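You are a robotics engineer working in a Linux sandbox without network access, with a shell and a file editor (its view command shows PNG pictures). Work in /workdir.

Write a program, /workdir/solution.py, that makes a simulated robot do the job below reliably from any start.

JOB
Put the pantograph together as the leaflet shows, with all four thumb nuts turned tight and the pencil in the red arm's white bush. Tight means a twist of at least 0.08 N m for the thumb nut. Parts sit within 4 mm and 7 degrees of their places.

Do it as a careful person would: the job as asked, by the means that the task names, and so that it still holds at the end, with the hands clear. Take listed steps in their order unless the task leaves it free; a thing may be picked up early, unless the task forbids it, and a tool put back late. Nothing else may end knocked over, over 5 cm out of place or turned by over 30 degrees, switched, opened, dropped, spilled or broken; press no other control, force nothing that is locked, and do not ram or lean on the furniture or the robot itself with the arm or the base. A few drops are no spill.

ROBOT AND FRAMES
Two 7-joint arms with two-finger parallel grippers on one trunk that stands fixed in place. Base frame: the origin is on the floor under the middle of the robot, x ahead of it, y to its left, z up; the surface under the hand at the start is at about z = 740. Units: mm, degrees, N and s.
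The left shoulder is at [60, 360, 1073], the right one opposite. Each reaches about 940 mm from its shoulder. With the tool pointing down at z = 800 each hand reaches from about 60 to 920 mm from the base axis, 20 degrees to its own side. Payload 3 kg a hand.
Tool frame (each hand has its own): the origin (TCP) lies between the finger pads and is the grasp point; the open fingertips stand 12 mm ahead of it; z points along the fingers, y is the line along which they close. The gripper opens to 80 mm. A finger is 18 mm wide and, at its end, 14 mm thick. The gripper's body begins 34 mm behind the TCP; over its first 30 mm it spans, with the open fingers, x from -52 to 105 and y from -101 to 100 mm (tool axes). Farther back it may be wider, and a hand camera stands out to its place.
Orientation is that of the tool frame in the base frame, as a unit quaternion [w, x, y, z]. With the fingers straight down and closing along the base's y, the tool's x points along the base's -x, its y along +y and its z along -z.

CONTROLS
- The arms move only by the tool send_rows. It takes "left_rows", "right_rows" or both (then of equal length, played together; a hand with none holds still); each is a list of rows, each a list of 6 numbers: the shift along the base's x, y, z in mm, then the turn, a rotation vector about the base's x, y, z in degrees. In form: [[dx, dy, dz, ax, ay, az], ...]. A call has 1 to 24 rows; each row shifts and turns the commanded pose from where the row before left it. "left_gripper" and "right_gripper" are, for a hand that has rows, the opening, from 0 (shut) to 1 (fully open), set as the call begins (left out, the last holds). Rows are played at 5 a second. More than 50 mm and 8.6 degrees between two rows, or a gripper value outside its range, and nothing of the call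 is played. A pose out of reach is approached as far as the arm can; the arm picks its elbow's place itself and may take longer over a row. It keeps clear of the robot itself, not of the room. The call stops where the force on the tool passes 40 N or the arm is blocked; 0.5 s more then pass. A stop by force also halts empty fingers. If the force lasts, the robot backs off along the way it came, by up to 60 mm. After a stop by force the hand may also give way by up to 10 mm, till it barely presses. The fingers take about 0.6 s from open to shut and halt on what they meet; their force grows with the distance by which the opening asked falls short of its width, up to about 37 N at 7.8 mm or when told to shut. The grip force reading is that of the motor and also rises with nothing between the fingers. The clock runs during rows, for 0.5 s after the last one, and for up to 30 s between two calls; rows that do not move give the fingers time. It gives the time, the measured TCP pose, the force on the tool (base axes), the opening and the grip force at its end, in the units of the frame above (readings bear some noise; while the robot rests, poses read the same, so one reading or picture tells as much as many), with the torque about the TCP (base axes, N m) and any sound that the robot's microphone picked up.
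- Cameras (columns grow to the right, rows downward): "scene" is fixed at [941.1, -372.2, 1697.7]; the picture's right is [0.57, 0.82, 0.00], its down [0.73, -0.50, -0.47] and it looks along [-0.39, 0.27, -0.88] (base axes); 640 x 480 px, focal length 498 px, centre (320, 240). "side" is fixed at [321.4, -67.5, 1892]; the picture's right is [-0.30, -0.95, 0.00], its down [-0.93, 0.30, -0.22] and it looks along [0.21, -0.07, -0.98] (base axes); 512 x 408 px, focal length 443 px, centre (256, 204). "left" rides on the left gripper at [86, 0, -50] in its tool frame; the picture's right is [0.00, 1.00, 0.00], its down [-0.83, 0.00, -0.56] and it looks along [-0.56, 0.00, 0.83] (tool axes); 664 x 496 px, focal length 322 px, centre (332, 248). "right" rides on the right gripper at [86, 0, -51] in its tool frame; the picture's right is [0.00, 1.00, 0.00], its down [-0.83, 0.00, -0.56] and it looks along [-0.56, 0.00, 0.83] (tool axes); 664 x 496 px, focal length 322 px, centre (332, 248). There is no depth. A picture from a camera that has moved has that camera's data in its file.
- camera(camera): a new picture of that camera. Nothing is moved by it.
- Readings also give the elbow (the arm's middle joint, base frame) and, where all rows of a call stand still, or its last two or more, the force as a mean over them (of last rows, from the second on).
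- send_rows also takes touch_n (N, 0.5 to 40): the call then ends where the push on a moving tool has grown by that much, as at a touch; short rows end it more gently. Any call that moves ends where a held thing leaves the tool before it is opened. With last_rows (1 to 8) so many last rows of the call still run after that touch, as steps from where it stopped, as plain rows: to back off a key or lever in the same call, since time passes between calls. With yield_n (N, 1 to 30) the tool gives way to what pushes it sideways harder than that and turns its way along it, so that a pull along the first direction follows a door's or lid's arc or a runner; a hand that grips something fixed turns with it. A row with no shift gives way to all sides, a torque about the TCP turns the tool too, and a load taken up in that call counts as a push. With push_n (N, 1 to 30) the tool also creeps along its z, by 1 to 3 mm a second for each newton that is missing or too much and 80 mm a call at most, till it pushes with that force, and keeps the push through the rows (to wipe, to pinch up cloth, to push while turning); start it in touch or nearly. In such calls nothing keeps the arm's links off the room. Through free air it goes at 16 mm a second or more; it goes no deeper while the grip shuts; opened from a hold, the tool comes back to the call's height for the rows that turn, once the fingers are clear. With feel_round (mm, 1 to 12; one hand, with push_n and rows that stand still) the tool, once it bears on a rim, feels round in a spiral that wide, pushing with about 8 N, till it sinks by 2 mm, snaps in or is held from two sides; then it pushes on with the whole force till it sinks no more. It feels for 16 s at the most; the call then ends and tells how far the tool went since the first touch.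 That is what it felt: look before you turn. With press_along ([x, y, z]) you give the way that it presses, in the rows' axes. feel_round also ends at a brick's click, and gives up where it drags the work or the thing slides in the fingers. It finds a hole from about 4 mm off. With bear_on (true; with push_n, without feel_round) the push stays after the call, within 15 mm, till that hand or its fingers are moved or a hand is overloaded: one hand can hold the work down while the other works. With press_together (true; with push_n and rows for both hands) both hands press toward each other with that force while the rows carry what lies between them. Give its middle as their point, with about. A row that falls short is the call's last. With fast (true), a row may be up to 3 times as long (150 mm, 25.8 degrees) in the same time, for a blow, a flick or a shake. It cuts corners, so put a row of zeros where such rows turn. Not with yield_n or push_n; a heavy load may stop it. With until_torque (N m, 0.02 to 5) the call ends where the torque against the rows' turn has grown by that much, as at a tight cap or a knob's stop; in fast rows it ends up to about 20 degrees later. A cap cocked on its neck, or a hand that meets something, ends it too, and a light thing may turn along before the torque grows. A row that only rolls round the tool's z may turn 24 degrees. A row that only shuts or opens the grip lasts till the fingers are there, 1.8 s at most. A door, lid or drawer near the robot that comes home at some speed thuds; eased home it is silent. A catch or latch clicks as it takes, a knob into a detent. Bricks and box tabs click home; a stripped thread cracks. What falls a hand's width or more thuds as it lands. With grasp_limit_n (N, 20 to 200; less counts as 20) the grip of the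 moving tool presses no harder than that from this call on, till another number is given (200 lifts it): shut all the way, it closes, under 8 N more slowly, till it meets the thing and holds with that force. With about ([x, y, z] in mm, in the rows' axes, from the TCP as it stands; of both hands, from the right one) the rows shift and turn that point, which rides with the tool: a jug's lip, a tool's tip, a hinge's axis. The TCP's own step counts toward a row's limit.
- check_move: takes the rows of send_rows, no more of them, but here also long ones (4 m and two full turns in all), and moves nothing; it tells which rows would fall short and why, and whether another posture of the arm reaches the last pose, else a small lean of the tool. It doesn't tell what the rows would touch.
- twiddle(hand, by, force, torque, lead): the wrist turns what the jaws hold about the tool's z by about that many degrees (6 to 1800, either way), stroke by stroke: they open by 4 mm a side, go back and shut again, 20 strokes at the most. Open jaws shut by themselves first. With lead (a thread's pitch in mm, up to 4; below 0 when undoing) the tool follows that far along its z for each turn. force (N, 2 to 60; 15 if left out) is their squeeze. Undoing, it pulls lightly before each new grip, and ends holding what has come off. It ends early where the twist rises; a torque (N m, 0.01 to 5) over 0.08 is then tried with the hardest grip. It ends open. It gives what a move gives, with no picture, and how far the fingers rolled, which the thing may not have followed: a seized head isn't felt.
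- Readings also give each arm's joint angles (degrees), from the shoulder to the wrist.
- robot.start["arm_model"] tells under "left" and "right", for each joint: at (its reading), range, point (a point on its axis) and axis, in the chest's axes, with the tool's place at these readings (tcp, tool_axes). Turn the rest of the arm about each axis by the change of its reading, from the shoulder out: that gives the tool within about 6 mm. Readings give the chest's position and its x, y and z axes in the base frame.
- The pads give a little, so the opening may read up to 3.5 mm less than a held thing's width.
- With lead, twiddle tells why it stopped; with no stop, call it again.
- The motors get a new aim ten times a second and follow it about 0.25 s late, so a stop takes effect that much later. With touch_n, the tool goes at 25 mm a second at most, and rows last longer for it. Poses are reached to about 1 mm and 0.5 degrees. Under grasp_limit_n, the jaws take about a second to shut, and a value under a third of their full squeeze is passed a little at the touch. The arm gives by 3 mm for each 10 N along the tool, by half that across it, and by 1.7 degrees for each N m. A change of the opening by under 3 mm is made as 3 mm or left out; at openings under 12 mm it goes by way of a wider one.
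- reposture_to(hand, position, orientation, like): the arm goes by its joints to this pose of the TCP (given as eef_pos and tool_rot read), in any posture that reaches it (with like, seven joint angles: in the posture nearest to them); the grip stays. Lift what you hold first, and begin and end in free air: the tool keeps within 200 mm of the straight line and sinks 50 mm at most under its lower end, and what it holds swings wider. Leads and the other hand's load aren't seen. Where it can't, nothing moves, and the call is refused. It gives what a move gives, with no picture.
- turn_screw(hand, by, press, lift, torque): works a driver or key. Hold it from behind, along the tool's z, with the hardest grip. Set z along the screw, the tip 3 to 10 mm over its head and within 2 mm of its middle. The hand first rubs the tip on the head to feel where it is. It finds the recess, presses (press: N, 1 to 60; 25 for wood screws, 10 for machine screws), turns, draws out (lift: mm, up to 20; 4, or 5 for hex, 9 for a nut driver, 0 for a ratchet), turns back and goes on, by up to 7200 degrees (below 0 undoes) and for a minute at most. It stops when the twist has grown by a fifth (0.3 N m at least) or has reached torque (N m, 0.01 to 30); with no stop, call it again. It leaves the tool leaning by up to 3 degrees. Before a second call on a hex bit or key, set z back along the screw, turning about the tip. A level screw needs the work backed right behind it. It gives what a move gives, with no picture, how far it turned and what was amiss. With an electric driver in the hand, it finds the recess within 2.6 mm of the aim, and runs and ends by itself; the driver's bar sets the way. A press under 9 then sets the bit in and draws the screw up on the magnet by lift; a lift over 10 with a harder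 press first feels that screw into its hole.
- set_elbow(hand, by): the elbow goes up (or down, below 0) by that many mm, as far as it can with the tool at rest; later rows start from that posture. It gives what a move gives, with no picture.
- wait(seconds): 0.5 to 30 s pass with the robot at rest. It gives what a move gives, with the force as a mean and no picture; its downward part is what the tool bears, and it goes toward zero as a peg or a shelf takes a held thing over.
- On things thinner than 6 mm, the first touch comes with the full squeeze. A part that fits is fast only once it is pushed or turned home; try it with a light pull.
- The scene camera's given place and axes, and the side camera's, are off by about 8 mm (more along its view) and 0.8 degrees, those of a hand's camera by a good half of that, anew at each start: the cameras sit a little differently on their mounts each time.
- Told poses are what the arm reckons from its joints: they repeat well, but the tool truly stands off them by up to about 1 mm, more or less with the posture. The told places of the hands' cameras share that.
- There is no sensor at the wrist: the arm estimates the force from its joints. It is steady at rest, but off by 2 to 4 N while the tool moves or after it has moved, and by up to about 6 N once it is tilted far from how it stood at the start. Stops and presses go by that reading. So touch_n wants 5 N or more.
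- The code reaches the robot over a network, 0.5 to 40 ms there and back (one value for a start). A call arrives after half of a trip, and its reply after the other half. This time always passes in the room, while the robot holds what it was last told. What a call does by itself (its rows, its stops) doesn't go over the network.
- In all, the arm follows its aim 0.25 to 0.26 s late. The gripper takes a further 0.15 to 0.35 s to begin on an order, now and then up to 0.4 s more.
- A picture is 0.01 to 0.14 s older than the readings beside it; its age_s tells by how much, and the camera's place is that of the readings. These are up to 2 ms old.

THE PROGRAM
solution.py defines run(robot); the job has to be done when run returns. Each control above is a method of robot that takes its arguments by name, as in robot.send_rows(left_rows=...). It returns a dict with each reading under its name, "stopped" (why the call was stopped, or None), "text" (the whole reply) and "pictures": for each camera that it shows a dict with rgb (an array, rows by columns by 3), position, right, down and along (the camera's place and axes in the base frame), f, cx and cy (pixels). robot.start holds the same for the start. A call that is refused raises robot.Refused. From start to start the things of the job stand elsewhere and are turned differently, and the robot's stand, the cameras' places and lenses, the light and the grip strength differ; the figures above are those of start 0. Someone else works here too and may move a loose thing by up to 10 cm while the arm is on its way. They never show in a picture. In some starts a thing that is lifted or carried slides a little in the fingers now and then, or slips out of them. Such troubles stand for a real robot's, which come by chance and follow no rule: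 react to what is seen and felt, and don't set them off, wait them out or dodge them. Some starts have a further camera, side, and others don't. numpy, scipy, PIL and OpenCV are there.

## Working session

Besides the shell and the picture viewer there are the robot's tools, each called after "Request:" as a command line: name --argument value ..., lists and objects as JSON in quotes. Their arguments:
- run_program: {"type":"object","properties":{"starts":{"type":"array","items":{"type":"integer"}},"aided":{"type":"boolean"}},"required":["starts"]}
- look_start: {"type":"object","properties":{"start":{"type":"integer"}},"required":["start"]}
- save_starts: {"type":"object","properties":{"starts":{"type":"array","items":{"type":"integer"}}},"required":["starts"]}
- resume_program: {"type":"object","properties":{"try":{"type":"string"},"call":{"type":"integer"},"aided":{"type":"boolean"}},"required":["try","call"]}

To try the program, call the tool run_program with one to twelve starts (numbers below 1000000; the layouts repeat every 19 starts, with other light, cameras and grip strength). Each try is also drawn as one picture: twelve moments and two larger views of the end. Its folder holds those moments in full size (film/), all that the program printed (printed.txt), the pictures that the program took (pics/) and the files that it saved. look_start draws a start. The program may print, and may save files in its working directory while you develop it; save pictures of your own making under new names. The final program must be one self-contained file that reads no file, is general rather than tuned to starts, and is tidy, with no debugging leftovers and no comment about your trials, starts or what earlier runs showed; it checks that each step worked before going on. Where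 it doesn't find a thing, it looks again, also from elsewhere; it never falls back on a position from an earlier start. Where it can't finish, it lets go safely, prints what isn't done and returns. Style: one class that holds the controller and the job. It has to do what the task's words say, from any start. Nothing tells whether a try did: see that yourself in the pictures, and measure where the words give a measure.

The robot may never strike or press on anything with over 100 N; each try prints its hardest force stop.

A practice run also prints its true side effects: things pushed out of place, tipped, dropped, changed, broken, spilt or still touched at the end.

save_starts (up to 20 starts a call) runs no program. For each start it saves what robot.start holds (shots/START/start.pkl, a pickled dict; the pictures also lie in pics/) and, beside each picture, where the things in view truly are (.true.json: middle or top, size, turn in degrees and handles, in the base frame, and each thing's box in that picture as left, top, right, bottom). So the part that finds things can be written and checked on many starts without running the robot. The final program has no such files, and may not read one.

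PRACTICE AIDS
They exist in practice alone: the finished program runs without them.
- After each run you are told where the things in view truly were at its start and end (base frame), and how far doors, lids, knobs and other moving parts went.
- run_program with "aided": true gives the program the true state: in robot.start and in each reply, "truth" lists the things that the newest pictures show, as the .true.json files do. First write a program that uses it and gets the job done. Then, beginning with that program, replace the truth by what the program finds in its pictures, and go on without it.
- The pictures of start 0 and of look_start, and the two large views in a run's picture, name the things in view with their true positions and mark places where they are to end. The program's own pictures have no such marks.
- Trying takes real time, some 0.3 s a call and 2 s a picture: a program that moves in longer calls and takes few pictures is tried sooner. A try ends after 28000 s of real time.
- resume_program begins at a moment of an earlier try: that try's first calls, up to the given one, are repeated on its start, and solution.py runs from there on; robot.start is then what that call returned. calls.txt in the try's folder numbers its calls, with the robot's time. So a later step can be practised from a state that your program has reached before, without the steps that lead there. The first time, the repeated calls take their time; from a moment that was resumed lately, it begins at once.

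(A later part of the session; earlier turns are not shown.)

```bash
        taker, held = OTHER[giver], self.held[giver]
        meeting = {hand: pose_at([430, 0, self.table + 135], -90 * SIDE[hand], (-45 * SIDE[hand], 0)) for hand in SIDE}
        along, width = (56.5, 2 * PENCIL_RADIUS) if held.kind == "pencil" else (37.0, 2 * PIN_RADIUS)
        self.go(taker, shifted(meeting[taker], -130 * axes_of(meeting[taker])[:, 2]), 26)
        self.go(giver, meeting[giver])
        self.measure_grip(giver, self.photograph(giver))
        place = frame_of(self.pose(giver)) @ held.grip
        axes = axes_of(meeting[taker])
        require(place[:3, 2] @ axes[:, 2] < -0.94, f"the {held.kind} has turned in the fingers")
        axes = Rotation.align_vectors([-place[:3, 2]], [axes[:, 2]])[0].as_matrix() @ axes
        pose = self.pose_for(taker, frame(carry(place, along * UP), axes))
        before = shifted(pose, -25 * axes[:, 2])
        self.move(taker, before, step=20)
        self.settle(taker, before)
        self.move(taker, pose, step=2.5, touch_n=6)
        require(self.miss(taker, pose) < 4, f"the {taker} hand did not get round the {held.kind}")
        self.close_on(taker, held.kind, place, width)
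        self.held[giver] = None
        self.set_fingers(giver, 32)
        pose = self.pose(giver)
        self.move(giver, shifted(pose, -45 * axes_of(pose)[:, 2]), shifted(pose, -130 * axes_of(pose)[:, 2]), step=20)
        self.park(giver)
        return taker

    def bring_over(self, hand, goal):
        """Holds a thing just over its seat, lined up by a picture; gives the seat and the tool's pose there."""
        held = self.held[hand]
        for _ in range(4):
            cost, seat = self.choose_seat(hand, held.grip, held.width, goal, self.obstacles(), self.pose(hand))
            require(cost < np.inf, f"the {held.kind} can't be put in its place from this grip")
            hover = shifted(self.pose_for(hand, seat @ inv(held.grip)), (goal.entry + 14) * UP)
            self.go(hand, hover)
            view = self.photograph(hand)
            self.measure_grip(hand, view)
            pose = self.pose_for(hand, self.sight_board(hand, view) @ inv(self.board) @ seat @ inv(held.grip))
            if self.miss(hand, shifted(pose, (goal.entry + 14) * UP)) < 7:
                return seat, pose
        raise RuntimeError(f"the {held.kind} does not stay put in the fingers")

    def insert(self, hand, goal):
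        """Lowers the held thing into its seat, feeling for the way in if it has to; gives the seat."""
        kind = self.held[hand].kind
        for _ in range(3):
            seat, pose = self.bring_over(hand, goal)
            above, bottom = shifted(pose, (goal.entry + 3) * UP), shifted(pose, (goal.drop or -2.5) * UP)
            self.move(hand, above, step=6)
            self.settle(hand, above, within=0.4)
            self.lower(hand, bottom, 1.3)
            if self.pose(hand)[2] - pose[2] > goal.drop + 2:
                self.send(hand, np.zeros((3, 6)), push_n=8, feel_round=3)
                self.lower(hand, np.r_[self.pose(hand)[:2], bottom[2], pose[3:]], 1.3)
            if self.pose(hand)[2] - pose[2] < goal.drop + 2:
                return seat
            self.rise(hand, pose[2] + goal.entry + 14 - self.pose(hand)[2])
        raise RuntimeError(f"the {kind} did not go into its place")

    def set_down(self, hand):
        """Puts the held thing on the blank paper."""
        held = self.held[hand]
        attitude = axes_of(self.pose(hand)) @ held.grip[:3, :3]
        upright = np.argmax(np.abs(attitude[2])) if held.kind in ("stud", "pencil") else 2
        if held.kind == "pencil" and upright != 2:
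            level = unit(UP - attitude[:, 2] * attitude[2, 2])
        else:
            level = attitude[:, upright] * np.sign(attitude[2, upright])
        attitude = Rotation.align_vectors([UP], [level])[0].as_matrix() @ attitude
        obstacles = self.obstacles()
        cost, seat = self.choose_seat(hand, held.grip, held.width, self.staging(held.kind, attitude, obstacles),
                                      obstacles, self.pose(hand))
        require(cost < np.inf, f"the {held.kind} can't be set down")
        pose = self.pose_for(hand, seat @ inv(held.grip))
        self.go(hand, shifted(pose, 22 * UP))
        self.lower(hand, shifted(pose, -2 * UP), 1.5)
        self.release(hand)
        self.loose.append(SimpleNamespace(kind=held.kind, place=seat))
        self.rise(hand, HOVER)

    def tighten(self, hand, sweep):
        """Runs the nut in the fingers down its thread, stroke by stroke, until it is tight."""
        start, turned, stops = self.pose(hand), 0.0, 0
        self.held[hand] = None
        while stops < 2:
            require(turned < 11 * 360, "the nut does not get tight")
            self.reading = self.robot.twiddle(hand=hand, by=sweep, lead=THREAD_PITCH, torque=0.2)
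            turned += max(self.reading["fingers rolled"], 10)
            stops = stops + 1 if "torque" in (self.reading["stopped"] or "") else 0
            pose = shifted(start, -min(turned / 360 * THREAD_PITCH, THREAD_LENGTH) * UP)
            self.move(hand, pose)
            self.settle(hand, pose, within=1.2)

    def is_in_place(self, hand, kind, seat):
        """Checks by a picture from above that a thing sits in its place."""
        view = self.photograph(hand)
        expected = self.sight_board(hand, view) @ inv(self.board) @ seat
        place = refine([view], SHAPES[kind], expected, (0.4, 0.4, 3, 1, 1, 0.5), reaches=(6, 3, 2))
        return match_score(view, SHAPES[kind], place) > 0.3 and norm((place - expected)[:3, 3]) < 3

    # ------------------------------------------------------------------ the job

    def steps(self):
        """The leaflet's steps: what is put where."""
        def goal(kind, name, at, level, yaws, entry, drop=0.0, sweep=0):
            seats = [self.board @ frame((*at, level), turn_z(yaw)) for yaw in yaws]
            return SimpleNamespace(kind=kind, name=name, seats=seats, entry=entry, drop=drop, sweep=sweep)

        def arm(kind, name, first, last, layer):
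            level, yaw = block_top + layer * ARM_THICKNESS, heading(np.subtract(last, first))
            return goal(kind, name, np.add(first, last) / 2, level, [yaw] if kind == "red arm" else [yaw, yaw + 180],
                        pin_top - level, 0.0 if kind == "short arm" else 6.0)

        block_top, pin_top = BLOCK_HEIGHT - POCKET_DEPTH, STUD_HEIGHT - POCKET_DEPTH
        arms_top, around = block_top + 2 * ARM_THICKNESS, range(0, 360, 15)
        order = ("far", "left", "right", "near")
        return ([goal("stud", f"the stud in the {name} pocket", POCKETS[name], -POCKET_DEPTH, (0, 90, 180, 270), POCKET_DEPTH)
                 for name in order]
                + [arm("plain arm", "the long plain arm", PIVOT, POCKETS["far"], 0),
                   arm("short arm", "the lower short arm", POCKETS["near"], POCKETS["right"], 0),
                   arm("red arm", "the red arm", POCKETS["far"], BUSH, 1),
                   arm("short arm", "the upper short arm", POCKETS["near"], POCKETS["left"], 1)]
                + [goal("nut", f"the thumb nut on the {name} stud", POCKETS[name], arms_top + THREAD_LENGTH, around,
                        pin_top - arms_top - THREAD_LENGTH, sweep=90) for name in order]
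                + [goal("pencil", "the pencil in the bush", BUSH, arms_top - COLLAR[0], around, COLLAR[0])])

    def attempt(self, goal):
        """One attempt to fetch a thing and fit it."""
        for _ in range(4):
            plan = self.approach(goal.kind, goal)
            self.grasp(plan)
            hand = self.upend(plan.hand) if plan.use == "upend" else plan.hand
            if plan.use == "fit" or (plan.use == "upend" and goal.kind == "pencil"):
                break
            self.set_down(hand)
        require(self.held[hand], f"the {goal.kind} could not be gripped so as to fit it")
        seat = self.insert(hand, goal)
        if goal.kind == "nut":
            self.tighten(hand, goal.sweep)
            seat = frame(-THREAD_LENGTH * UP) @ seat
        else:
            self.release(hand)
        self.rise(hand, HOVER)
        self.missed = seat[:3, 3]
        require(self.is_in_place(hand, goal.kind, seat), f"the {goal.kind} is not seen in its place")
        self.fitted.append(SimpleNamespace(kind=goal.kind, place=seat))
        self.missed, self.failed_grips = None, []

    def recover(self):
        """Frees both hands: what they still hold is set down, and they rise clear."""
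        for hand in SIDE:
            if not self.held[hand] and self.opening(hand) < 10:
                self.set_fingers(hand, 14)
            if self.pose(hand)[2] < self.table + 90:
                self.rise(hand, self.table + 100 - self.pose(hand)[2])
        for hand in SIDE:
            if self.held[hand]:
                self.park(OTHER[hand])
                self.set_down(hand)

    def complete(self, goal):
        for _ in range(8):
            try:
                self.recover()
                self.attempt(goal)
                return True
            except (RuntimeError, self.robot.Refused) as trouble:
                print(f"{goal.name}: {trouble}")
        return False

    def run(self):
        self.survey()
        left = self.steps()
        while left and self.complete(left[0]):
            print("Done:", left.pop(0).name)
        self.recover()
        for hand in SIDE:
            self.park(hand)
        for goal in left:
            print("Not done:", goal.name)


def run(robot):
    PantographJob(robot).run()
E
sed -i 's/^NUT_RADIUS, NUT_HEIGHT, NUT_BORE = 12.4, 14.0, 3.1/NUT_RADIUS, NUT_HEIGHT, NUT_BORE, THREAD_PITCH, THREAD_LENGTH = 12.4, 14.0, 3.1, 1.0, 6.5/' src/1_head.py
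cat > dev_tail.py <<'E'


# ---- development wrapper
import pickle, time, traceback
np.set_printoptions(precision=1, suppress=True, linewidth=250)
LOG = []; QUIET = False
def f6(m): return np.r_[m[:3, 3], Rotation.from_matrix(m[:3, :3]).as_rotvec(degrees=True)]
def wrapm(name, before=None, after=None):
    orig = getattr(PantographJob, name)
    def f(self, *a, **k):
        t = before(self, *a, **k) if before else None
        r = orig(self, *a, **k)
        if after: after(self, r, t, *a, **k)
        return r
    setattr(PantographJob, name, f)
def say(self, *a): print('  [%d %.0fs]' % (CALLS[0], self.reading['time_s']), *a)
def state(self): return {k: v for k, v in vars(self).items() if k not in ('robot', 'reading')}
def keep(self, r, t, hand):
    LOG.append(dict(call=CALLS[0], shot=SimpleNamespace(**{**vars(r), 'picture': {k: (cv2.imencode('.png', v)[1] if k == 'rgb' else v) for k, v in r.picture.items()}}),
                    state=pickle.dumps(state(self)), why=[f.name for f in traceback.extract_stack()[-9:] if f.name != 'f'],
                    read={k: v for k, v in self.reading.items() if k not in ('pictures', 'text', 'truth')}))
wrapm('shoot', after=keep)
wrapm('survey', after=lambda s, r, t: say(s, 'board', f6(s.board), 'loose', sorted(t.kind for t in s.loose)))
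wrapm('grasp', before=lambda s, p: say(s, 'grasp', p.thing.kind, p.hand, p.pose, p.use, 'w', p.width, p.opening, 'cost %.1f score %.2f' % (p.cost, p.thing.score), 'J3 %.0f' % s.reading[p.hand + '_joint angles'][2]))
wrapm('search', before=lambda s, k: say(s, 'SEARCH', k, s.missed))
def mg(s, r, t, hand, view):
    h = s.held[hand]; say(s, 'grip change', f6(h.grip @ inv(t)), 'score %.2f' % strict_score(view, SHAPES[h.kind], view.tool @ h.grip), 'open', s.opening(hand))
wrapm('measure_grip', before=lambda s, hand, v: s.held[hand].grip.copy(), after=mg)
wrapm('sight_board', after=lambda s, r, t, *a: say(s, 'board off', f6(inv(s.board) @ r)))
wrapm('lower', after=lambda s, r, t, hand, goal, step: say(s, 'lowered, left %.1f' % r, (s.pose(hand) - goal)[[0, 1, 3, 4, 5]], 'F', s.reading[hand + '_ft_force'], (s.reading['stopped'] or '')[-0:][:24]))
def snd(s, r, t, hand, rows, opening=None, **k):
    if 'feel_round' in k: say(s, 'FEEL', r)
    elif r and 'touch_n' not in k: say(s, 'STOP', r)
wrapm('send', after=snd)
def iip(s, r, t, hand, kind, seat):
    v = s.develop(LAST[0]); e = s.sight_board.__wrapped__(s, hand, v) @ inv(s.board) @ seat if False else seat
    p = refine([v], SHAPES[kind], e, (0.4, 0.4, 3, 1, 1, 0.5), reaches=(6, 3, 2)); say(s, 'in place', r, f6(inv(e) @ p), '%.2f' % match_score(v, SHAPES[kind], p))
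LAST = [None]; wrapm('shoot', after=lambda s, r, t, h: LAST.__setitem__(0, r)); wrapm('is_in_place', after=iip)
CALLS = [0]
class Counted:
    def __init__(s, r): s.r = r
    def __getattr__(s, n):
        a = getattr(s.r, n)
        if n in ('start', 'Refused'): return a
        def f(**k):
            CALLS[0] += 1; r = a(**k)
            if n == 'twiddle': TW.append((round(r['fingers rolled']), r['strokes'], (r['stopped'] or '')[:60]))
            if n == 'set_elbow': print('   set_elbow', r[k['hand'] + '_joint angles'])
            for key in r:
                if 'sound' in key or 'heard' in key: print('   SOUND', CALLS[0], r[key])
            return r
        return f
TW = []
def tw(s, r, t, *a): say(s, 'twiddles', len(TW), sum(x[0] for x in TW), TW[:2], TW[-3:], s.pose(a[0])); TW.clear()
wrapm('tighten', after=tw)
def run(robot):
    job = PantographJob(Counted(robot)); t = time.time()
    try: job.run()
    except Exception: traceback.print_exc(file=__import__('sys').stdout)
    pickle.dump(LOG, open('log.pkl', 'wb')); print('pictures', len(LOG), 'calls', CALLS[0], 'real %.0f' % (time.time() - t))
E
cat > build.sh <<'E'
#!/bin/sh
cd /workdir; cat src/[1-5]_*.py > solution.py; [ "$1" = dev ] && cat dev_tail.py >> solution.py; python -c "import ast;ast.parse(open('solution.py').read())"; wc -l solution.py
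E
chmod +x build.sh; ./build.sh dev; sed -i "s/('3_motion','4_world')/('3_motion','4_world','5_job')/" dev.py
cat > t6.py <<'E'
from dev import *
import json
for s in range(19):
    st=pickle.load(open('shots/%d/start.pkl'%s,'rb')); T={}
    for f in glob.glob('shots/%d/pics/*.true.json'%s):
        for t in json.load(open(f))['things']: T[(t['name'],tuple(t['centre']))]=t
    T=list(T.values()); get=lambda n:[t for t in T if t['name']==n]
    j=PantographJob(SimpleNamespace(start=st)); hc=np.array(get('stud holder')[0]['centre'])
    j.board=frame([hc[0]-100,hc[1]+325,754]); j.holder=frame([*hc[:2],740]); lf=get('leaflet')[0]; R=turn_z(lf['yaw']+90)
    j.leaflet=frame(np.r_[lf['centre'][:2],743]-R[:,0]*95.5,R@turn([0,-62,0]))
    for t in T:
        k=NAME.get(t['name']); c=np.array(t['centre'],float)
        if not k: continue
        if t['tilt']>45: p=frame(c,turn_z(t['yaw']+90)@turn([0,-90,0]))@frame(-UP*(30 if k=='pencil' else 23))
        else: p=frame([*c[:2],755 if 'arm' in k else 740],turn_z(t['yaw']))
        j.loose.append(SimpleNamespace(kind=k,place=p))
    out=[]; t0=time.time()
    for g in j.steps():
        o=''
        for _ in range(3):
            plan=None
            for th in j.loose:
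                if th.kind==g.kind: plan=j.plan_grasp(th,g,plan.cost if plan else 100) or plan
            if not plan: o+='NONE' if any(th.kind==g.kind for th in j.loose) else '?'; break
            j.loose=[x for x in j.loose if x is not plan.thing]; o+='%s%s%s%.0f'%(plan.hand[0].upper(),plan.use[0],'^' if norm(plan.pose[3:5])>1 else '',plan.cost)+('w%.0f'%plan.width if plan.use=='move' else '')
            if plan.use=='fit' or (plan.use=='upend' and g.kind=='pencil'): break
            sg=j.staging(g.kind,plan.thing.place[:3,:3] if plan.use=='move' else np.eye(3),j.obstacles())
            seat=j.choose_seat(plan.hand,inv(frame_of(plan.pose))@plan.thing.place,plan.width,sg,j.obstacles())[1] if plan.use=='move' else sg.seats[0]
            j.loose.append(SimpleNamespace(kind=g.kind,place=seat))
        out.append(o); j.fitted.append(SimpleNamespace(kind=g.kind,place=frame(-THREAD_LENGTH*UP*(g.kind=='nut'))@g.seats[0]))
    print(s,' '.join(out),'t%.0f'%(time.time()-t0),flush=True)
E
python t6.py
```

```text
1333 solution.py
0 Rf6 Rf6 Lf6 Rf7 Lf5 Lf4 Lf7 Lf4 Rf5 Rf5 Rf5 Rf5 NONE t4
1 Lf6 Lf6 Rf6 Rf6 Lf5 Lf5 Lf8 Lf4 Lf5 Lf5 Rf5 Lf6 Ru6 t5Traceback (most recent call last):
  File "/workdir/t6.py", line 9, in <module>
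    j.board=frame([hc[0]-100,hc[1]+325,754]); j.holder=frame([*hc[:2],740]); lf=get('leaflet')[0]; R=turn_z(lf['yaw']+90)
                                                                                ~~~~~~~~~~~~~~^^^
IndexError: list index out of range
```

```bash
cd /workdir && cat build.sh && wc -l src/* dev_tail.py && cat src/1_head.py
```

```text
#!/bin/sh
cd /workdir; cat src/[1-5]_*.py > solution.py; [ "$1" = dev ] && cat dev_tail.py >> solution.py; python -c "import ast;ast.parse(open('solution.py').read())"; wc -l solution.py
  220 src/1_head.py
  306 src/2_vision.py
  179 src/3_motion.py
  232 src/4_world.py
  336 src/5_job.py
   60 dev_tail.py
 1333 total
"""Assembles the pantograph of the leaflet: studs, two layers of arms, thumb nuts, pencil.

Lengths are in mm and angles in degrees. A frame is a 4 x 4 matrix. A tool pose is the
vector [x, y, z, lean about x, lean about y, yaw]; at zero lean and yaw the fingers point
straight down and the hand camera is on the robot's side. A shape is a list of convex
parts, each a colour and its corner points.
"""
from itertools import product
from types import SimpleNamespace

import cv2
import numpy as np
from numpy.linalg import inv, norm
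from scipy.ndimage import map_coordinates, maximum_filter
from scipy.optimize import least_squares
from scipy.spatial.transform import Rotation

# The robot.
SIDE = {"left": 1, "right": -1}
OTHER = {"left": "right", "right": "left"}
DOWN = np.diag([-1.0, 1.0, -1.0])
UP = np.array([0.0, 0.0, 1.0])
FULL_OPENING = 80.0
FINGERTIP = 12.0
CAMERA_PLACE = np.array([86.0, 0.0, -50.5])
CAMERA_AXES = Rotation.from_matrix(
    [[0.0, -0.827, -0.562], [1.0, 0.0, 0.0], [0.0, -0.562, 0.827]]).as_matrix()
WRIST_BACK, WRIST_ASIDE, LONGEST_REACH, SHORTEST_REACH = 207.0, 88.0, 708.0, 247.0
HAND_BOXES = [((-24, -102, -100), (24, 102, -34)), ((-53, -19, -81), (-28, 19, -41)),
              ((64, -22, -84), (107, 22, -46)), ((-62, -98, -160), (62, 98, -108)),
              ((-58, -58, -290), (58, 58, -160))]
FINGER_BOXES = [((-9.5, 0, -8), (9.5, 14.5, 12)), ((-10, 0, -18), (10, 21, -8)),
                ((-11, 0, -34), (11, 27, -18))]

# The table and its colour: the logarithms of red over green and of green over blue.
TABLE_HEIGHT = 740.0
TABLE_TINT = np.array([-0.32, -0.035])
WORK_AREA = ((150.0, -750.0), (1100.0, 750.0))

# The board, in its own frame: origin on top of the nearest pocket, x away from the papers.
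BOARD_THICKNESS = 14.0
BOARD_OUTLINE = ((-123.0, -185.0), (167.0, 185.0))
BLANK_PAPER, PICTURE = ((-116.0, -178.0), (-15.9, -5.9)), ((-107.0, 7.4), (-32.9, 112.5))
POCKETS = {"near": (0.0, 0.0), "left": (73.48, 75.0), "far": (146.97, 0.0), "right": (73.48, -75.0)}
PIVOT, BUSH, POST = (0.0, 150.0), (0.0, -150.0), (36.7, -112.5)
POCKET_HALF, POCKET_DEPTH = 8.35, 9.0

# The loose things. Studs, nuts and the pencil stand on their origins; arms lie along x.
BLOCK_HALF, BLOCK_HEIGHT, STUD_HEIGHT, PIN_RADIUS = 8.0, 21.0, 46.0, 3.0
NUT_RADIUS, NUT_HEIGHT, NUT_BORE, THREAD_PITCH, THREAD_LENGTH = 12.4, 14.0, 3.1, 1.0, 6.5
LINK, ARM_HALF, ARM_THICKNESS, ARM_END, ARM_BORE, BUSH_RADIUS = 105.0, 9.0, 7.0, 11.0, 3.4, 8.2
ARM_HOLES = {"short arm": (-LINK / 2, LINK / 2), "plain arm": (-LINK, 0.0, LINK), "red arm": (-LINK, 0.0, LINK)}
PENCIL_LENGTH, PENCIL_RADIUS, PENCIL_CONE, COLLAR_RADIUS, COLLAR = 60.0, 3.8, 12.0, 8.0, (25.4, 41.4)
HOLDER_HALF, HOLDER_HEIGHT = (47.0, 72.0), 12.0
REST_HEIGHT = 15.0
LEAFLET_HALF, LEAFLET_LENGTH, LEAFLET_SLOPE, LEAFLET_RISE = 210.0, 297.0, 62.0, 3.0


# ---------------------------------------------------------------------- geometry

def turn(vector):
    """Rotation matrix of a rotation vector."""
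    return Rotation.from_rotvec(np.radians(vector)).as_matrix()


def turn_z(angle):
    return turn([0.0, 0.0, angle])


def heading(vector):
    return float(np.degrees(np.arctan2(vector[1], vector[0])))


def wrap(angle, period=360.0):
    return (angle + period / 2) % period - period / 2


def unit(vector):
    return np.asarray(vector, float) / np.maximum(norm(vector, axis=-1, keepdims=True), 1e-9)


def ramp(value, zero, one):
    return np.clip((value - zero) / (one - zero), 0, 1)


def frame(origin=(0.0, 0.0, 0.0), axes=np.eye(3)):
    matrix = np.eye(4)
    matrix[:3, :3], matrix[:3, 3] = axes, origin
    return matrix


def carry(place, points):
    """Takes points from a frame's coordinates to those of its parent."""
    return np.asarray(points, float) @ place[:3, :3].T + place[:3, 3]


def nudged(place, step, axes=np.eye(3)):
    """Shifts a frame and turns it about its origin; the step is given along the axes."""
    return frame(place[:3, 3] + axes @ step[:3], turn(axes @ step[3:]) @ place[:3, :3])


def pose_at(point, yaw=0.0, lean=(0.0, 0.0)):
    return np.array([*point, *lean, yaw], float)


def axes_of(pose):
    return turn([pose[3], pose[4], 0.0]) @ turn_z(pose[5]) @ DOWN


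def frame_of(pose):
    return frame(pose[:3], axes_of(pose))


def pose_of(tool, near_yaw):
    axis = np.cross(-UP, tool[:3, 2])
    lean = unit(axis)[:2] * np.degrees(np.arctan2(norm(axis), -tool[2, 2]))
    yaw = heading(-turn([*lean, 0.0]).T @ tool[:3, 0])
    return pose_at(tool[:3, 3], near_yaw + wrap(yaw - near_yaw), lean)


def shifted(pose, shift):
    return pose + np.r_[shift, 0.0, 0.0, 0.0]


def brick(low, high):
    return np.array(list(product(*zip(low, high))), float)


def sheet(low, high, z):
    return np.array([[low[0], low[1], z], [high[0], low[1], z], [high[0], high[1], z], [low[0], high[1], z]], float)


def disc(radius, z, at=(0.0, 0.0)):
    angles = np.radians(np.arange(0, 360, 12))
    return np.c_[at[0] + radius * np.cos(angles), at[1] + radius * np.sin(angles), np.full(len(angles), z)]


def rod(radius, low, high, at=(0.0, 0.0)):
    return np.vstack([disc(radius, low, at), disc(radius, high, at)])


def box_surface(low, high, spacing):
    ticks = [np.linspace(a, b, int(np.ceil((b - a) / spacing)) + 1) for a, b in zip(low, high)]
    points = np.stack(np.meshgrid(*ticks), -1).reshape(-1, 3)
    return points[(np.isclose(points, low) | np.isclose(points, high)).any(1)]


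def solid(place, points):
    """A brick or a rod, set in a frame."""
    low, high = points.min(0), points.max(0)
    return SimpleNamespace(centre=carry(place, (low + high) / 2), axes=place[:3, :3], half=(high - low) / 2,
                           round=len(points) > 8, corners=carry(place, points))


def solids(kind, place):
    return [solid(place, points) for points in BODIES[kind]]


def distance_to(body, points):
    local = (points - body.centre) @ body.axes
    beyond = np.abs(local) - body.half
    if body.round:
        beyond = np.c_[norm(local[:, :2], axis=1) - body.half[0], beyond[:, 2]]
    return norm(np.maximum(beyond, 0), axis=1) + np.minimum(beyond.max(1), 0)


def arm_shape(kind, colour):
    """An arm's top face, its two ends, and its holes or bush."""
    holes = ARM_HOLES[kind]
    half = holes[-1] + ARM_END
    ends = [(None, sheet((x - 0.01, 1 - ARM_HALF), (x + 0.01, ARM_HALF - 1), ARM_THICKNESS)) for x in (-half, half)]
    bores = [(None, disc(ARM_BORE, ARM_THICKNESS, (x, 0))) for x in holes]
    if kind == "red arm":
        bores[-1] = ("white", disc(BUSH_RADIUS, ARM_THICKNESS, (LINK, 0)))
    return [(colour, sheet((-half, -ARM_HALF), (half, ARM_HALF), ARM_THICKNESS))] + ends + bores


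HAND_POINTS = np.vstack([box_surface(low, high, 12 if high[2] > -100 else 25) for low, high in HAND_BOXES])
FINGER_POINTS = np.vstack([box_surface(low, high, 4) for low, high in FINGER_BOXES])
FINGER_OUTLINE = np.vstack([brick(*FINGER_BOXES[0]), brick((-12, 5, -45), (12, 45, -28))])
SHAPES = {
    "stud": [("black", brick((-BLOCK_HALF, -BLOCK_HALF, 0), (BLOCK_HALF, BLOCK_HALF, BLOCK_HEIGHT))),
             ("grey", np.vstack([rod(PIN_RADIUS, BLOCK_HEIGHT, STUD_HEIGHT - 1), disc(2.0, STUD_HEIGHT)]))],
    "nut": [("brass", disc(NUT_RADIUS, NUT_HEIGHT)), (None, disc(NUT_BORE, NUT_HEIGHT))],
    "pencil": [("wood", np.vstack([disc(1.2, 3), disc(PENCIL_RADIUS, PENCIL_CONE)])),
               ("red", rod(PENCIL_RADIUS, PENCIL_CONE, COLLAR[0])), ("brass", rod(COLLAR_RADIUS, *COLLAR)),
               ("red", rod(PENCIL_RADIUS, COLLAR[1], PENCIL_LENGTH))],
    "short arm": arm_shape("short arm", "pale"),
    "plain arm": arm_shape("plain arm", "pale"),
    "red arm": arm_shape("red arm", "red"),
    "board": [("wood", sheet(*BOARD_OUTLINE, 0)), ("white", sheet(*BLANK_PAPER, 0.5)), ("white", sheet(*PICTURE, 0.5))]
    + [(None, sheet(np.subtract(at, POCKET_HALF), np.add(at, POCKET_HALF), 0)) for at in POCKETS.values()],
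    "holder": [("wood", sheet(np.negative(HOLDER_HALF), HOLDER_HALF, HOLDER_HEIGHT))],
    "leaflet": [("white", sheet((0, -LEAFLET_HALF), (LEAFLET_LENGTH, LEAFLET_HALF), 0))],
}
BODIES = {
    "stud": [SHAPES["stud"][0][1], rod(PIN_RADIUS, BLOCK_HEIGHT, STUD_HEIGHT)],
    "nut": [rod(NUT_RADIUS, 0, NUT_HEIGHT)],
    "pencil": [rod(PENCIL_RADIUS, 0, PENCIL_LENGTH), rod(COLLAR_RADIUS, *COLLAR)],
    **{kind: [brick((holes[0] - ARM_END, -ARM_HALF, 0), (holes[-1] + ARM_END, ARM_HALF, ARM_THICKNESS))]
       for kind, holes in ARM_HOLES.items()},
    "board": [brick((*BOARD_OUTLINE[0], -BOARD_THICKNESS), (*BOARD_OUTLINE[1], 0.5))],
    "fittings": [rod(6.5, 0, 19, POST), rod(13, 0, 12, PIVOT), rod(3, 12, 27, PIVOT),
                 brick((10, 185, -14), (34, 208, -6)), brick((10, -208, -14), (34, -185, -6))],
    "holder": [brick((*np.negative(HOLDER_HALF), 0), (*HOLDER_HALF, HOLDER_HEIGHT)), brick((-32, -40, 0), (32, 40, 32))],
    "leaflet": [brick((-2, -LEAFLET_HALF - 2, -70), (LEAFLET_LENGTH + 4, LEAFLET_HALF + 2, 1))],
}
LOAD_POINTS = {kind: np.vstack([box_surface(body.min(0), body.max(0), 8) for body in BODIES[kind]])
               for kind in ("stud", "nut", "pencil", *ARM_HOLES)}
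LEAST_SCORE = {"stud": 0.5, "nut": 0.55, "pencil": 0.43, "short arm": 0.6, "plain arm": 0.6, "red arm": 0.55}
SURVEY_POSES = [[(hand, pose_at([x, SIDE[hand] * y, TABLE_HEIGHT + 345], 0, (0, lean))) for hand, x, y, lean in poses] for poses in (
    [("right", 660, 360, 0), ("right", 510, 330, 20), ("left", 560, 60, 12), ("left", 660, 360, 0), ("left", 510, 330, 20)],
    [("left", 680, 150, 20), ("left", 420, 150, 10), ("right", 680, 150, 20), ("right", 420, 150, 10)])]
HOVER = 70.0
STAGING = [(-66.0, -92.0), (-66.0, -45.0), (-66.0, -140.0)]


def require(condition, trouble):
    if not condition:
        raise RuntimeError(trouble)
```

```bash
cd /workdir && cat src/2_vision.py
```

```text
# ---------------------------------------------------------------------- pictures

def table_tint(pictures):
    """The colour cast of a camera, from the table's colour in its pictures."""
    logs = np.log(np.vstack([cv2.blur(rgb, (5, 5))[::6, ::6].reshape(-1, 3) for rgb in pictures]) + 4.0)
    tints = -np.diff(logs, axis=1)[logs[:, 1] > np.log(40)]
    warm, yellow = np.median(tints[tints[:, 0] < np.percentile(tints[:, 0], 5) + 0.1], axis=0) - TABLE_TINT
    return np.exp([warm, 0.0, -yellow])


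def feature_maps(rgb):
    """How much each pixel has of each colour, and its edge as a vector of twice its angle."""
    logs = np.log(cv2.GaussianBlur(rgb, (0, 0), 0.8) + 4)
    warm, yellow, light = logs[..., 0] - logs[..., 1], logs[..., 1] - logs[..., 2], np.exp(logs[..., 0])
    grey = ramp(warm, -0.2, -0.1) * ramp(warm, 0.45, 0.3) * ramp(yellow, 0.25, 0.15)
    wood = ramp(yellow, 0.18, 0.3) * ramp(yellow, 0.95, 0.75) * ramp(warm, 0.0, 0.08) * ramp(warm, 0.7, 0.55)
    glare = ramp(light, 190, 215) * ramp(yellow - 5 * np.abs(warm - 0.0) + 0.3, 0.2, 0.4) * ramp(yellow, 0.1, 0.2)
    dx, dy = (cv2.Sobel(logs, -1, *order, scale=1 / 8) for order in ((1, 0), (0, 1)))
    strength = (dx ** 2 + dy ** 2).sum(-1) + 0.006
    return {"table": ramp(warm, -0.1, -0.22), "grey": grey, "wood": wood,
            "black": ramp(warm, -0.06, 0.06) * ramp(warm, 0.75, 0.55) * ramp(yellow, 0.3, 0.18) * ramp(light, 150, 110),
            "white": grey * ramp(warm, 0.2, 0.12) * ramp(light, 80, 120),
            "pale": wood * ramp(warm - 0.6 * yellow, 0.1, 0.02),
            "brass": np.maximum(ramp(yellow, 0.7, 0.95) * ramp(warm, 0.8, 0.6), glare),
            "red": ramp(warm, 0.5, 0.8) * ramp(yellow, 0.6, 0.4),
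            "cos": (dx ** 2 - dy ** 2).sum(-1) / strength, "sin": 2 * (dx * dy).sum(-1) / strength}


def make_view(rgb, camera, focal, centre, seen):
    """A picture with its camera's frame; seen marks the pixels that may be used."""
    rgb = rgb.astype(np.float32)
    return SimpleNamespace(rgb=rgb, camera=camera, focal=focal, centre=np.array(centre), seen=seen,
                           maps=feature_maps(rgb))


def altered(record, **changes):
    return SimpleNamespace(**{**vars(record), **changes})


def project(view, points):
    """Pixels of points; those behind the camera land far outside the picture."""
    local = (points - view.camera[:3, 3]) @ view.camera[:3, :3]
    return view.focal * local[..., :2] / np.maximum(local[..., 2:], 1.0) + view.centre


def lift(view, pixels, point, normal=UP):
    """The points of a plane that these pixels show."""
    slopes = (pixels - view.centre) / view.focal
    rays = np.concatenate([slopes, np.ones_like(slopes[..., :1])], -1) @ view.camera[:3, :3].T
    return view.camera[:3, 3] + rays * ((point - view.camera[:3, 3]) @ normal / (rays @ normal))[..., None]


def sample(image, pixels):
    return map_coordinates(image, [pixels[..., 1], pixels[..., 0]], order=1, output=np.float32)


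def hiding(view, bodies, margin=2):
    """The view without what these convex bodies cover."""
    seen = view.seen.copy()
    for corners in bodies:
        dense = np.linspace(corners[:, None], corners[None], 6).reshape(-1, 3) if len(corners) <= 8 else corners
        ahead = dense[(dense - view.camera[:3, 3]) @ view.camera[:3, 2] > 8]
        if len(ahead) > 2:
            hull = cv2.convexHull(np.round(project(view, ahead)).astype(np.int32))
            cv2.fillConvexPoly(seen, hull, 0)
            cv2.polylines(seen, [hull], True, 0, 2 * margin + 1)
    return altered(view, seen=seen)


def from_above(views, level, step):
    """The work area at one height, put together from several views as if seen from far above."""
    (left, top), (right, bottom) = WORK_AREA
    grid = np.stack(np.broadcast_arrays(np.arange(left, right, step), np.arange(bottom, top, -step)[:, None], level), -1)
    total, count = 0.0, 0.0
    for view in views:
        pixels = project(view, grid).astype(np.float32)
        weight = cv2.remap(view.seen, pixels, None, cv2.INTER_NEAREST)[..., None].astype(np.float32)
        total = total + weight * cv2.remap(view.rgb, pixels, None, cv2.INTER_LINEAR, borderMode=cv2.BORDER_REPLICATE)
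        count = count + weight
    camera = frame([left, bottom, level + 1e6], np.diag([1.0, -1.0, -1.0]))
    return make_view(total / np.maximum(count, 1), camera, 1e6 / step, (0, 0),
                     cv2.erode((count[..., 0] > 0).astype(np.uint8), np.ones((5, 5))))


def outline(view, shape, place, spacing=2.0):
    """Points along the rims of a shape's parts, with pixels and outward normals, less those it hides itself."""
    rims = []
    for colour, corners in shape:
        hull = None
        if np.ptp(corners[:, 2]) > 0:
            hull = project(view, carry(place, corners)).astype(np.float32)
            order = cv2.convexHull(hull, returnPoints=False)[:, 0]
            corners, hull = corners[order], hull[order]
        loop = np.vstack([corners, corners[:1]])
        lengths = np.r_[0, np.cumsum(norm(np.diff(loop, axis=0), axis=1))]
        count = int(np.clip(lengths[-1] / spacing, 12, 300))
        stations = (np.arange(count) + 0.5) * lengths[-1] / count
        points, ahead = (np.stack([np.interp(s, lengths, c) for c in loop.T], -1) for s in (stations, stations + 0.05))
        middle = corners.mean(0)
        pixels, ahead, inner = project(view, carry(place, [points, ahead, points + 0.01 * (middle - points)]))
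        normals = unit(ahead - pixels) @ [[0, 1], [-1, 0]]
        normals *= np.sign(((pixels - inner) * normals).sum(1, keepdims=True))
        rims.append(SimpleNamespace(colour=colour, points=points, pixels=pixels, normals=normals, hull=hull,
                                    depth=norm(carry(place, middle) - view.camera[:3, 3])))
    for rim, other in product(rims, rims):
        if rim.hull is not None and other.hull is not None and other.depth < rim.depth:
            sides = np.roll(other.hull, -1, axis=0) - other.hull
            offsets = rim.pixels[:, None] - other.hull
            crossing = sides[:, 0] * offsets[..., 1] - sides[:, 1] * offsets[..., 0]
            keep = (crossing.min(1) < 0) & (crossing.max(1) > 0)
            rim.points, rim.pixels, rim.normals = rim.points[keep], rim.pixels[keep], rim.normals[keep]
    return rims


def response(view, rims, reach, gap=2.0):
    """How well the rims match colours and edges, for each shift of up to reach pixels (columns, rows)."""
    reach, size = np.broadcast_to(reach, 2), np.array(view.seen.shape[::-1])
    marks, total = {}, 0.0
    for rim in rims:
        shown = ((rim.pixels >= 0) & (rim.pixels < size)).all(1)
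        pixels, normals = rim.pixels[shown], rim.normals[shown]
        if len(pixels):
            total += np.sqrt(len(pixels))
            share = np.ones(len(pixels)) / np.sqrt(len(pixels)) / (2 if rim.colour else 1)
            marks.setdefault("cos", []).append(np.c_[pixels, share * (2 * normals[:, 0] ** 2 - 1)])
            marks.setdefault("sin", []).append(np.c_[pixels, share * 2 * normals.prod(1)])
            for side in (-1, 1) if rim.colour else ():
                marks.setdefault(rim.colour, []).append(np.c_[pixels + side * gap * normals, -side * share])
    scores = np.zeros(2 * reach[::-1] + 1, np.float32)
    for name, rows in marks.items():
        spots, weights = np.round(np.vstack(rows)[:, :2]).astype(int), np.vstack(rows)[:, 2]
        kernel = np.zeros(np.ptp(spots, axis=0)[::-1] + 1, np.float32)
        np.add.at(kernel, tuple((spots - spots.min(0)).T[::-1]), weights / total)
        low, high = spots.min(0) - reach, spots.max(0) + reach + 1
        start, end = np.maximum(low, 0), np.minimum(high, size)
        inside = np.s_[start[1]:end[1], start[0]:end[0]]
        window = np.pad(view.maps[name][inside] * view.seen[inside], np.c_[start - low, high - end][::-1])
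        scores += cv2.matchTemplate(window, kernel, cv2.TM_CCORR)
    return scores


def slid(view, shape, place, shift, normal=UP):
    """The frame moved in a plane so that the shape's picture shifts by so many pixels."""
    middle = carry(place, shape[0][1].mean(0))
    return frame(lift(view, project(view, middle) + shift, middle, normal) - middle) @ place


def align(view, shape, places, reach, normal=UP):
    """The score and frame of the best match of a shape near any of these frames."""
    matches = []
    for place in places:
        scores = response(view, outline(view, shape, place), reach)
        _, score, _, spot = cv2.minMaxLoc(cv2.GaussianBlur(scores, (3, 3), 0))
        matches.append((score, slid(view, shape, place, np.subtract(spot, reach), normal)))
    return max(matches, key=lambda match: match[0])


def spot_flat(above, shape, level, yaws, count=1):
    """The scores and frames of the best matches of a flat shape in a view from above."""
    reach = np.array(above.seen.shape[::-1]) // 2
    places = [frame(lift(above, reach, level * UP), turn_z(yaw)) for yaw in yaws]
    scores = np.array([response(above, outline(above, shape, place, 5.0), reach, 1.5) for place in places])
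    best = scores.max(0)
    rows, columns = np.nonzero(best == maximum_filter(best, 9))
    top = np.argsort(-best[rows, columns])[:count]
    return [(best[row, column], slid(above, shape, places[scores[:, row, column].argmax()], (column, row) - reach))
            for row, column in zip(rows[top], columns[top])]


def edge_matches(view, shape, place, reach):
    """The rim points that have an edge within reach pixels, those edges' pixels and the normals."""
    rims = outline(view, shape, place, 1.5)
    points, pixels, normals = (np.vstack([getattr(rim, name) for rim in rims]) for name in ("points", "pixels", "normals"))
    steps = np.arange(-reach - 1.25, reach + 1.3, 0.5)
    lines = pixels[:, None] + steps[:, None] * normals[:, None]
    usable = sample(view.seen, lines).min(1) > 0.99
    points, pixels, normals, lines = points[usable], pixels[usable], normals[usable], lines[usable]
    beside = (normals @ [[0, 1], [-1, 0]])[:, None]
    profile = np.stack([sum(sample(view.rgb[..., channel], lines + k * beside) for k in (-1, 0, 1)) / 3
                        for channel in range(3)], -1)
    slope, offsets = norm(profile[:, 3:] - profile[:, :-3], axis=-1), steps[3:] - 0.75
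    peaks = (slope[:, 1:-1] >= slope[:, :-2]) & (slope[:, 1:-1] > slope[:, 2:]) & (slope[:, 1:-1] > 7)
    best = (peaks * slope[:, 1:-1] / (1 + (offsets[1:-1] / reach) ** 2)).argmax(1) + 1
    before, at, after = (slope[np.arange(len(best)), best + k] for k in (-1, 0, 1))
    offset = offsets[best] + 0.25 * (before - after) / np.minimum(before - 2 * at + after, -1e-6)
    found = peaks.any(1)
    return points[found], (pixels + offset[:, None] * normals)[found], normals[found]


def misfit(view, place, matches):
    points, pixels, normals = matches
    return ((project(view, carry(place, points)) - pixels) * normals).sum(1)


def softened(errors, scale):
    """Errors reshaped so that outliers count little in a least squares fit."""
    return np.sign(errors) * scale * np.sqrt(np.log1p((errors / scale) ** 2))


def refine(views, shape, start, give, axes=np.eye(3), reaches=(4, 2.5, 1.5)):
    """Fits a shape's frame to the edges; give is how far it may be off in each shift and turn."""
    step, give = np.zeros(6), np.array(give, float)
    for reach in reaches:
        matches = [edge_matches(view, shape, nudged(start, step, axes), reach) for view in views]

        def errors(step):
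            place = nudged(start, step, axes)
            return np.concatenate([softened(misfit(view, place, found), reach / 3)
                                   for view, found in zip(views, matches)] + [step / give])

        step = least_squares(errors, step, x_scale=give, max_nfev=8, ftol=1e-4).x
    return nudged(start, step, axes)


def calibrate(near_views, far_views, board):
    """Fits the board's frame and a hand camera's true place on its mount; also gives the error in pixels."""
    shape, give = SHAPES["board"], np.array([20, 20, 5, 0.05, 0.05, 5, 10, 10, 15, 1, 1, 1])
    guesses = [nudged(board, np.array([0, 0, z, 0, 0, 0])) for z in range(-21, 22, 3)]
    matches = []
    for view in near_views:
        place = refine([view], shape, align(view, shape, guesses, 45)[1], (3, 3, 3, 1, 1, 1), reaches=(8, 5, 3, 2))
        matches.append(edge_matches(view, shape, place, 2))

    def posed(step):
        mount = nudged(np.eye(4), step[6:])
        return [altered(view, camera=view.told @ mount) for view in near_views + far_views], nudged(board, step[:6])

    def errors(step, scale):
        views, place = posed(step)
        return np.concatenate([softened(misfit(view, place, found), scale)
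                               for view, found in zip(views, matches)] + [step / give])

    step = np.zeros(12)
    for scale, reach in ((5, 2.5), (1, 6), (3, 4), (1, 2.5), (0.6, 2.5)):
        step = least_squares(errors, step, x_scale=give, args=(scale,), max_nfev=15, ftol=1e-4).x
        views, place = posed(step)
        matches = [edge_matches(view, shape, place, reach) for view in views]
    return place, nudged(np.eye(4), step[6:]), np.median(np.abs(errors(step, 5)))


def table_top(view, margin=0):
    """The pixels within the table's outline, by so many pixels at least."""
    bare = cv2.erode((view.maps["table"] * view.seen > 0.5).astype(np.uint8), np.ones((5, 5)))
    top = np.zeros_like(bare)
    if bare.any():
        cv2.fillConvexPoly(top, cv2.convexHull(cv2.findNonZero(bare)), 1)
    return cv2.erode(top, np.ones((2 * margin + 1, 2 * margin + 1)))


def blobs(view, colour):
    """The middles and radii, in pixels, of the patches of a colour."""
    patch = cv2.morphologyEx((view.maps[colour] * view.seen > 0.5).astype(np.uint8), cv2.MORPH_OPEN, np.ones((2, 2)))
    patch = cv2.morphologyEx(patch, cv2.MORPH_CLOSE, np.ones((3, 3)))
    cv2.drawContours(patch, cv2.findContours(patch, cv2.RETR_EXTERNAL, cv2.CHAIN_APPROX_SIMPLE)[0], -1, 1, cv2.FILLED)
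    depth = cv2.GaussianBlur(cv2.distanceTransform(patch, cv2.DIST_L2, 5), (0, 0), 1.0)
    found = []
    for row, column in sorted(zip(*np.nonzero((depth > 1.5) & (depth == maximum_filter(depth, 7)))), key=lambda at: -depth[at]):
        if all(norm(spot - (column, row)) > 1.3 * radius for spot, radius in found):
            found.append((np.array([column, row], float), depth[row, column]))
    return found


def shows(view, point, margin=10):
    """Whether a point lies in the picture, by so many pixels at least."""
    pixel = project(view, point)
    return bool((pixel > margin).all() and (pixel < np.array(view.seen.shape[::-1]) - margin).all())


def match_score(view, shape, place, reach=1):
    return float(response(view, outline(view, shape, place), reach).max())


def lying(point, along):
    """The frames of a thing that lies in any direction, with this point so far along its axis."""
    return [frame(point, turn_z(yaw) @ turn([0, -90, 0])) @ frame(-along * UP) for yaw in range(0, 360, 15)]


def middle_of(kind, place):
    return carry(place, BODIES[kind][0].mean(0))


def distinct(things):
    """Of things that would take up the same room, only the first of the highest score."""
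    kept = []
    for thing in sorted(things, key=lambda thing: -thing.score):
        if not any(overlap(thing, other) for other in kept):
            kept.append(thing)
    return kept


def overlap(one, other):
    return min(distance_to(body, middle_of(a.kind, a.place)[None])[0]
               for a, b in ((one, other), (other, one)) for body in solids(b.kind, b.place)) < 3


def shown_part(view, shape, place):
    """The share of a shape's outline that is in the picture and not covered."""
    return float(sample(view.seen, np.vstack([rim.pixels for rim in outline(view, shape, place)])).mean())


def strict_score(view, shape, place):
    """The match of a shape, held down by its worst matching part that is in sight."""
    parts = [match_score(view, [part], place) for part in shape if shown_part(view, [part], place) > 0.9]
    return min(match_score(view, shape, place), min(parts, default=1) + 0.2)
```

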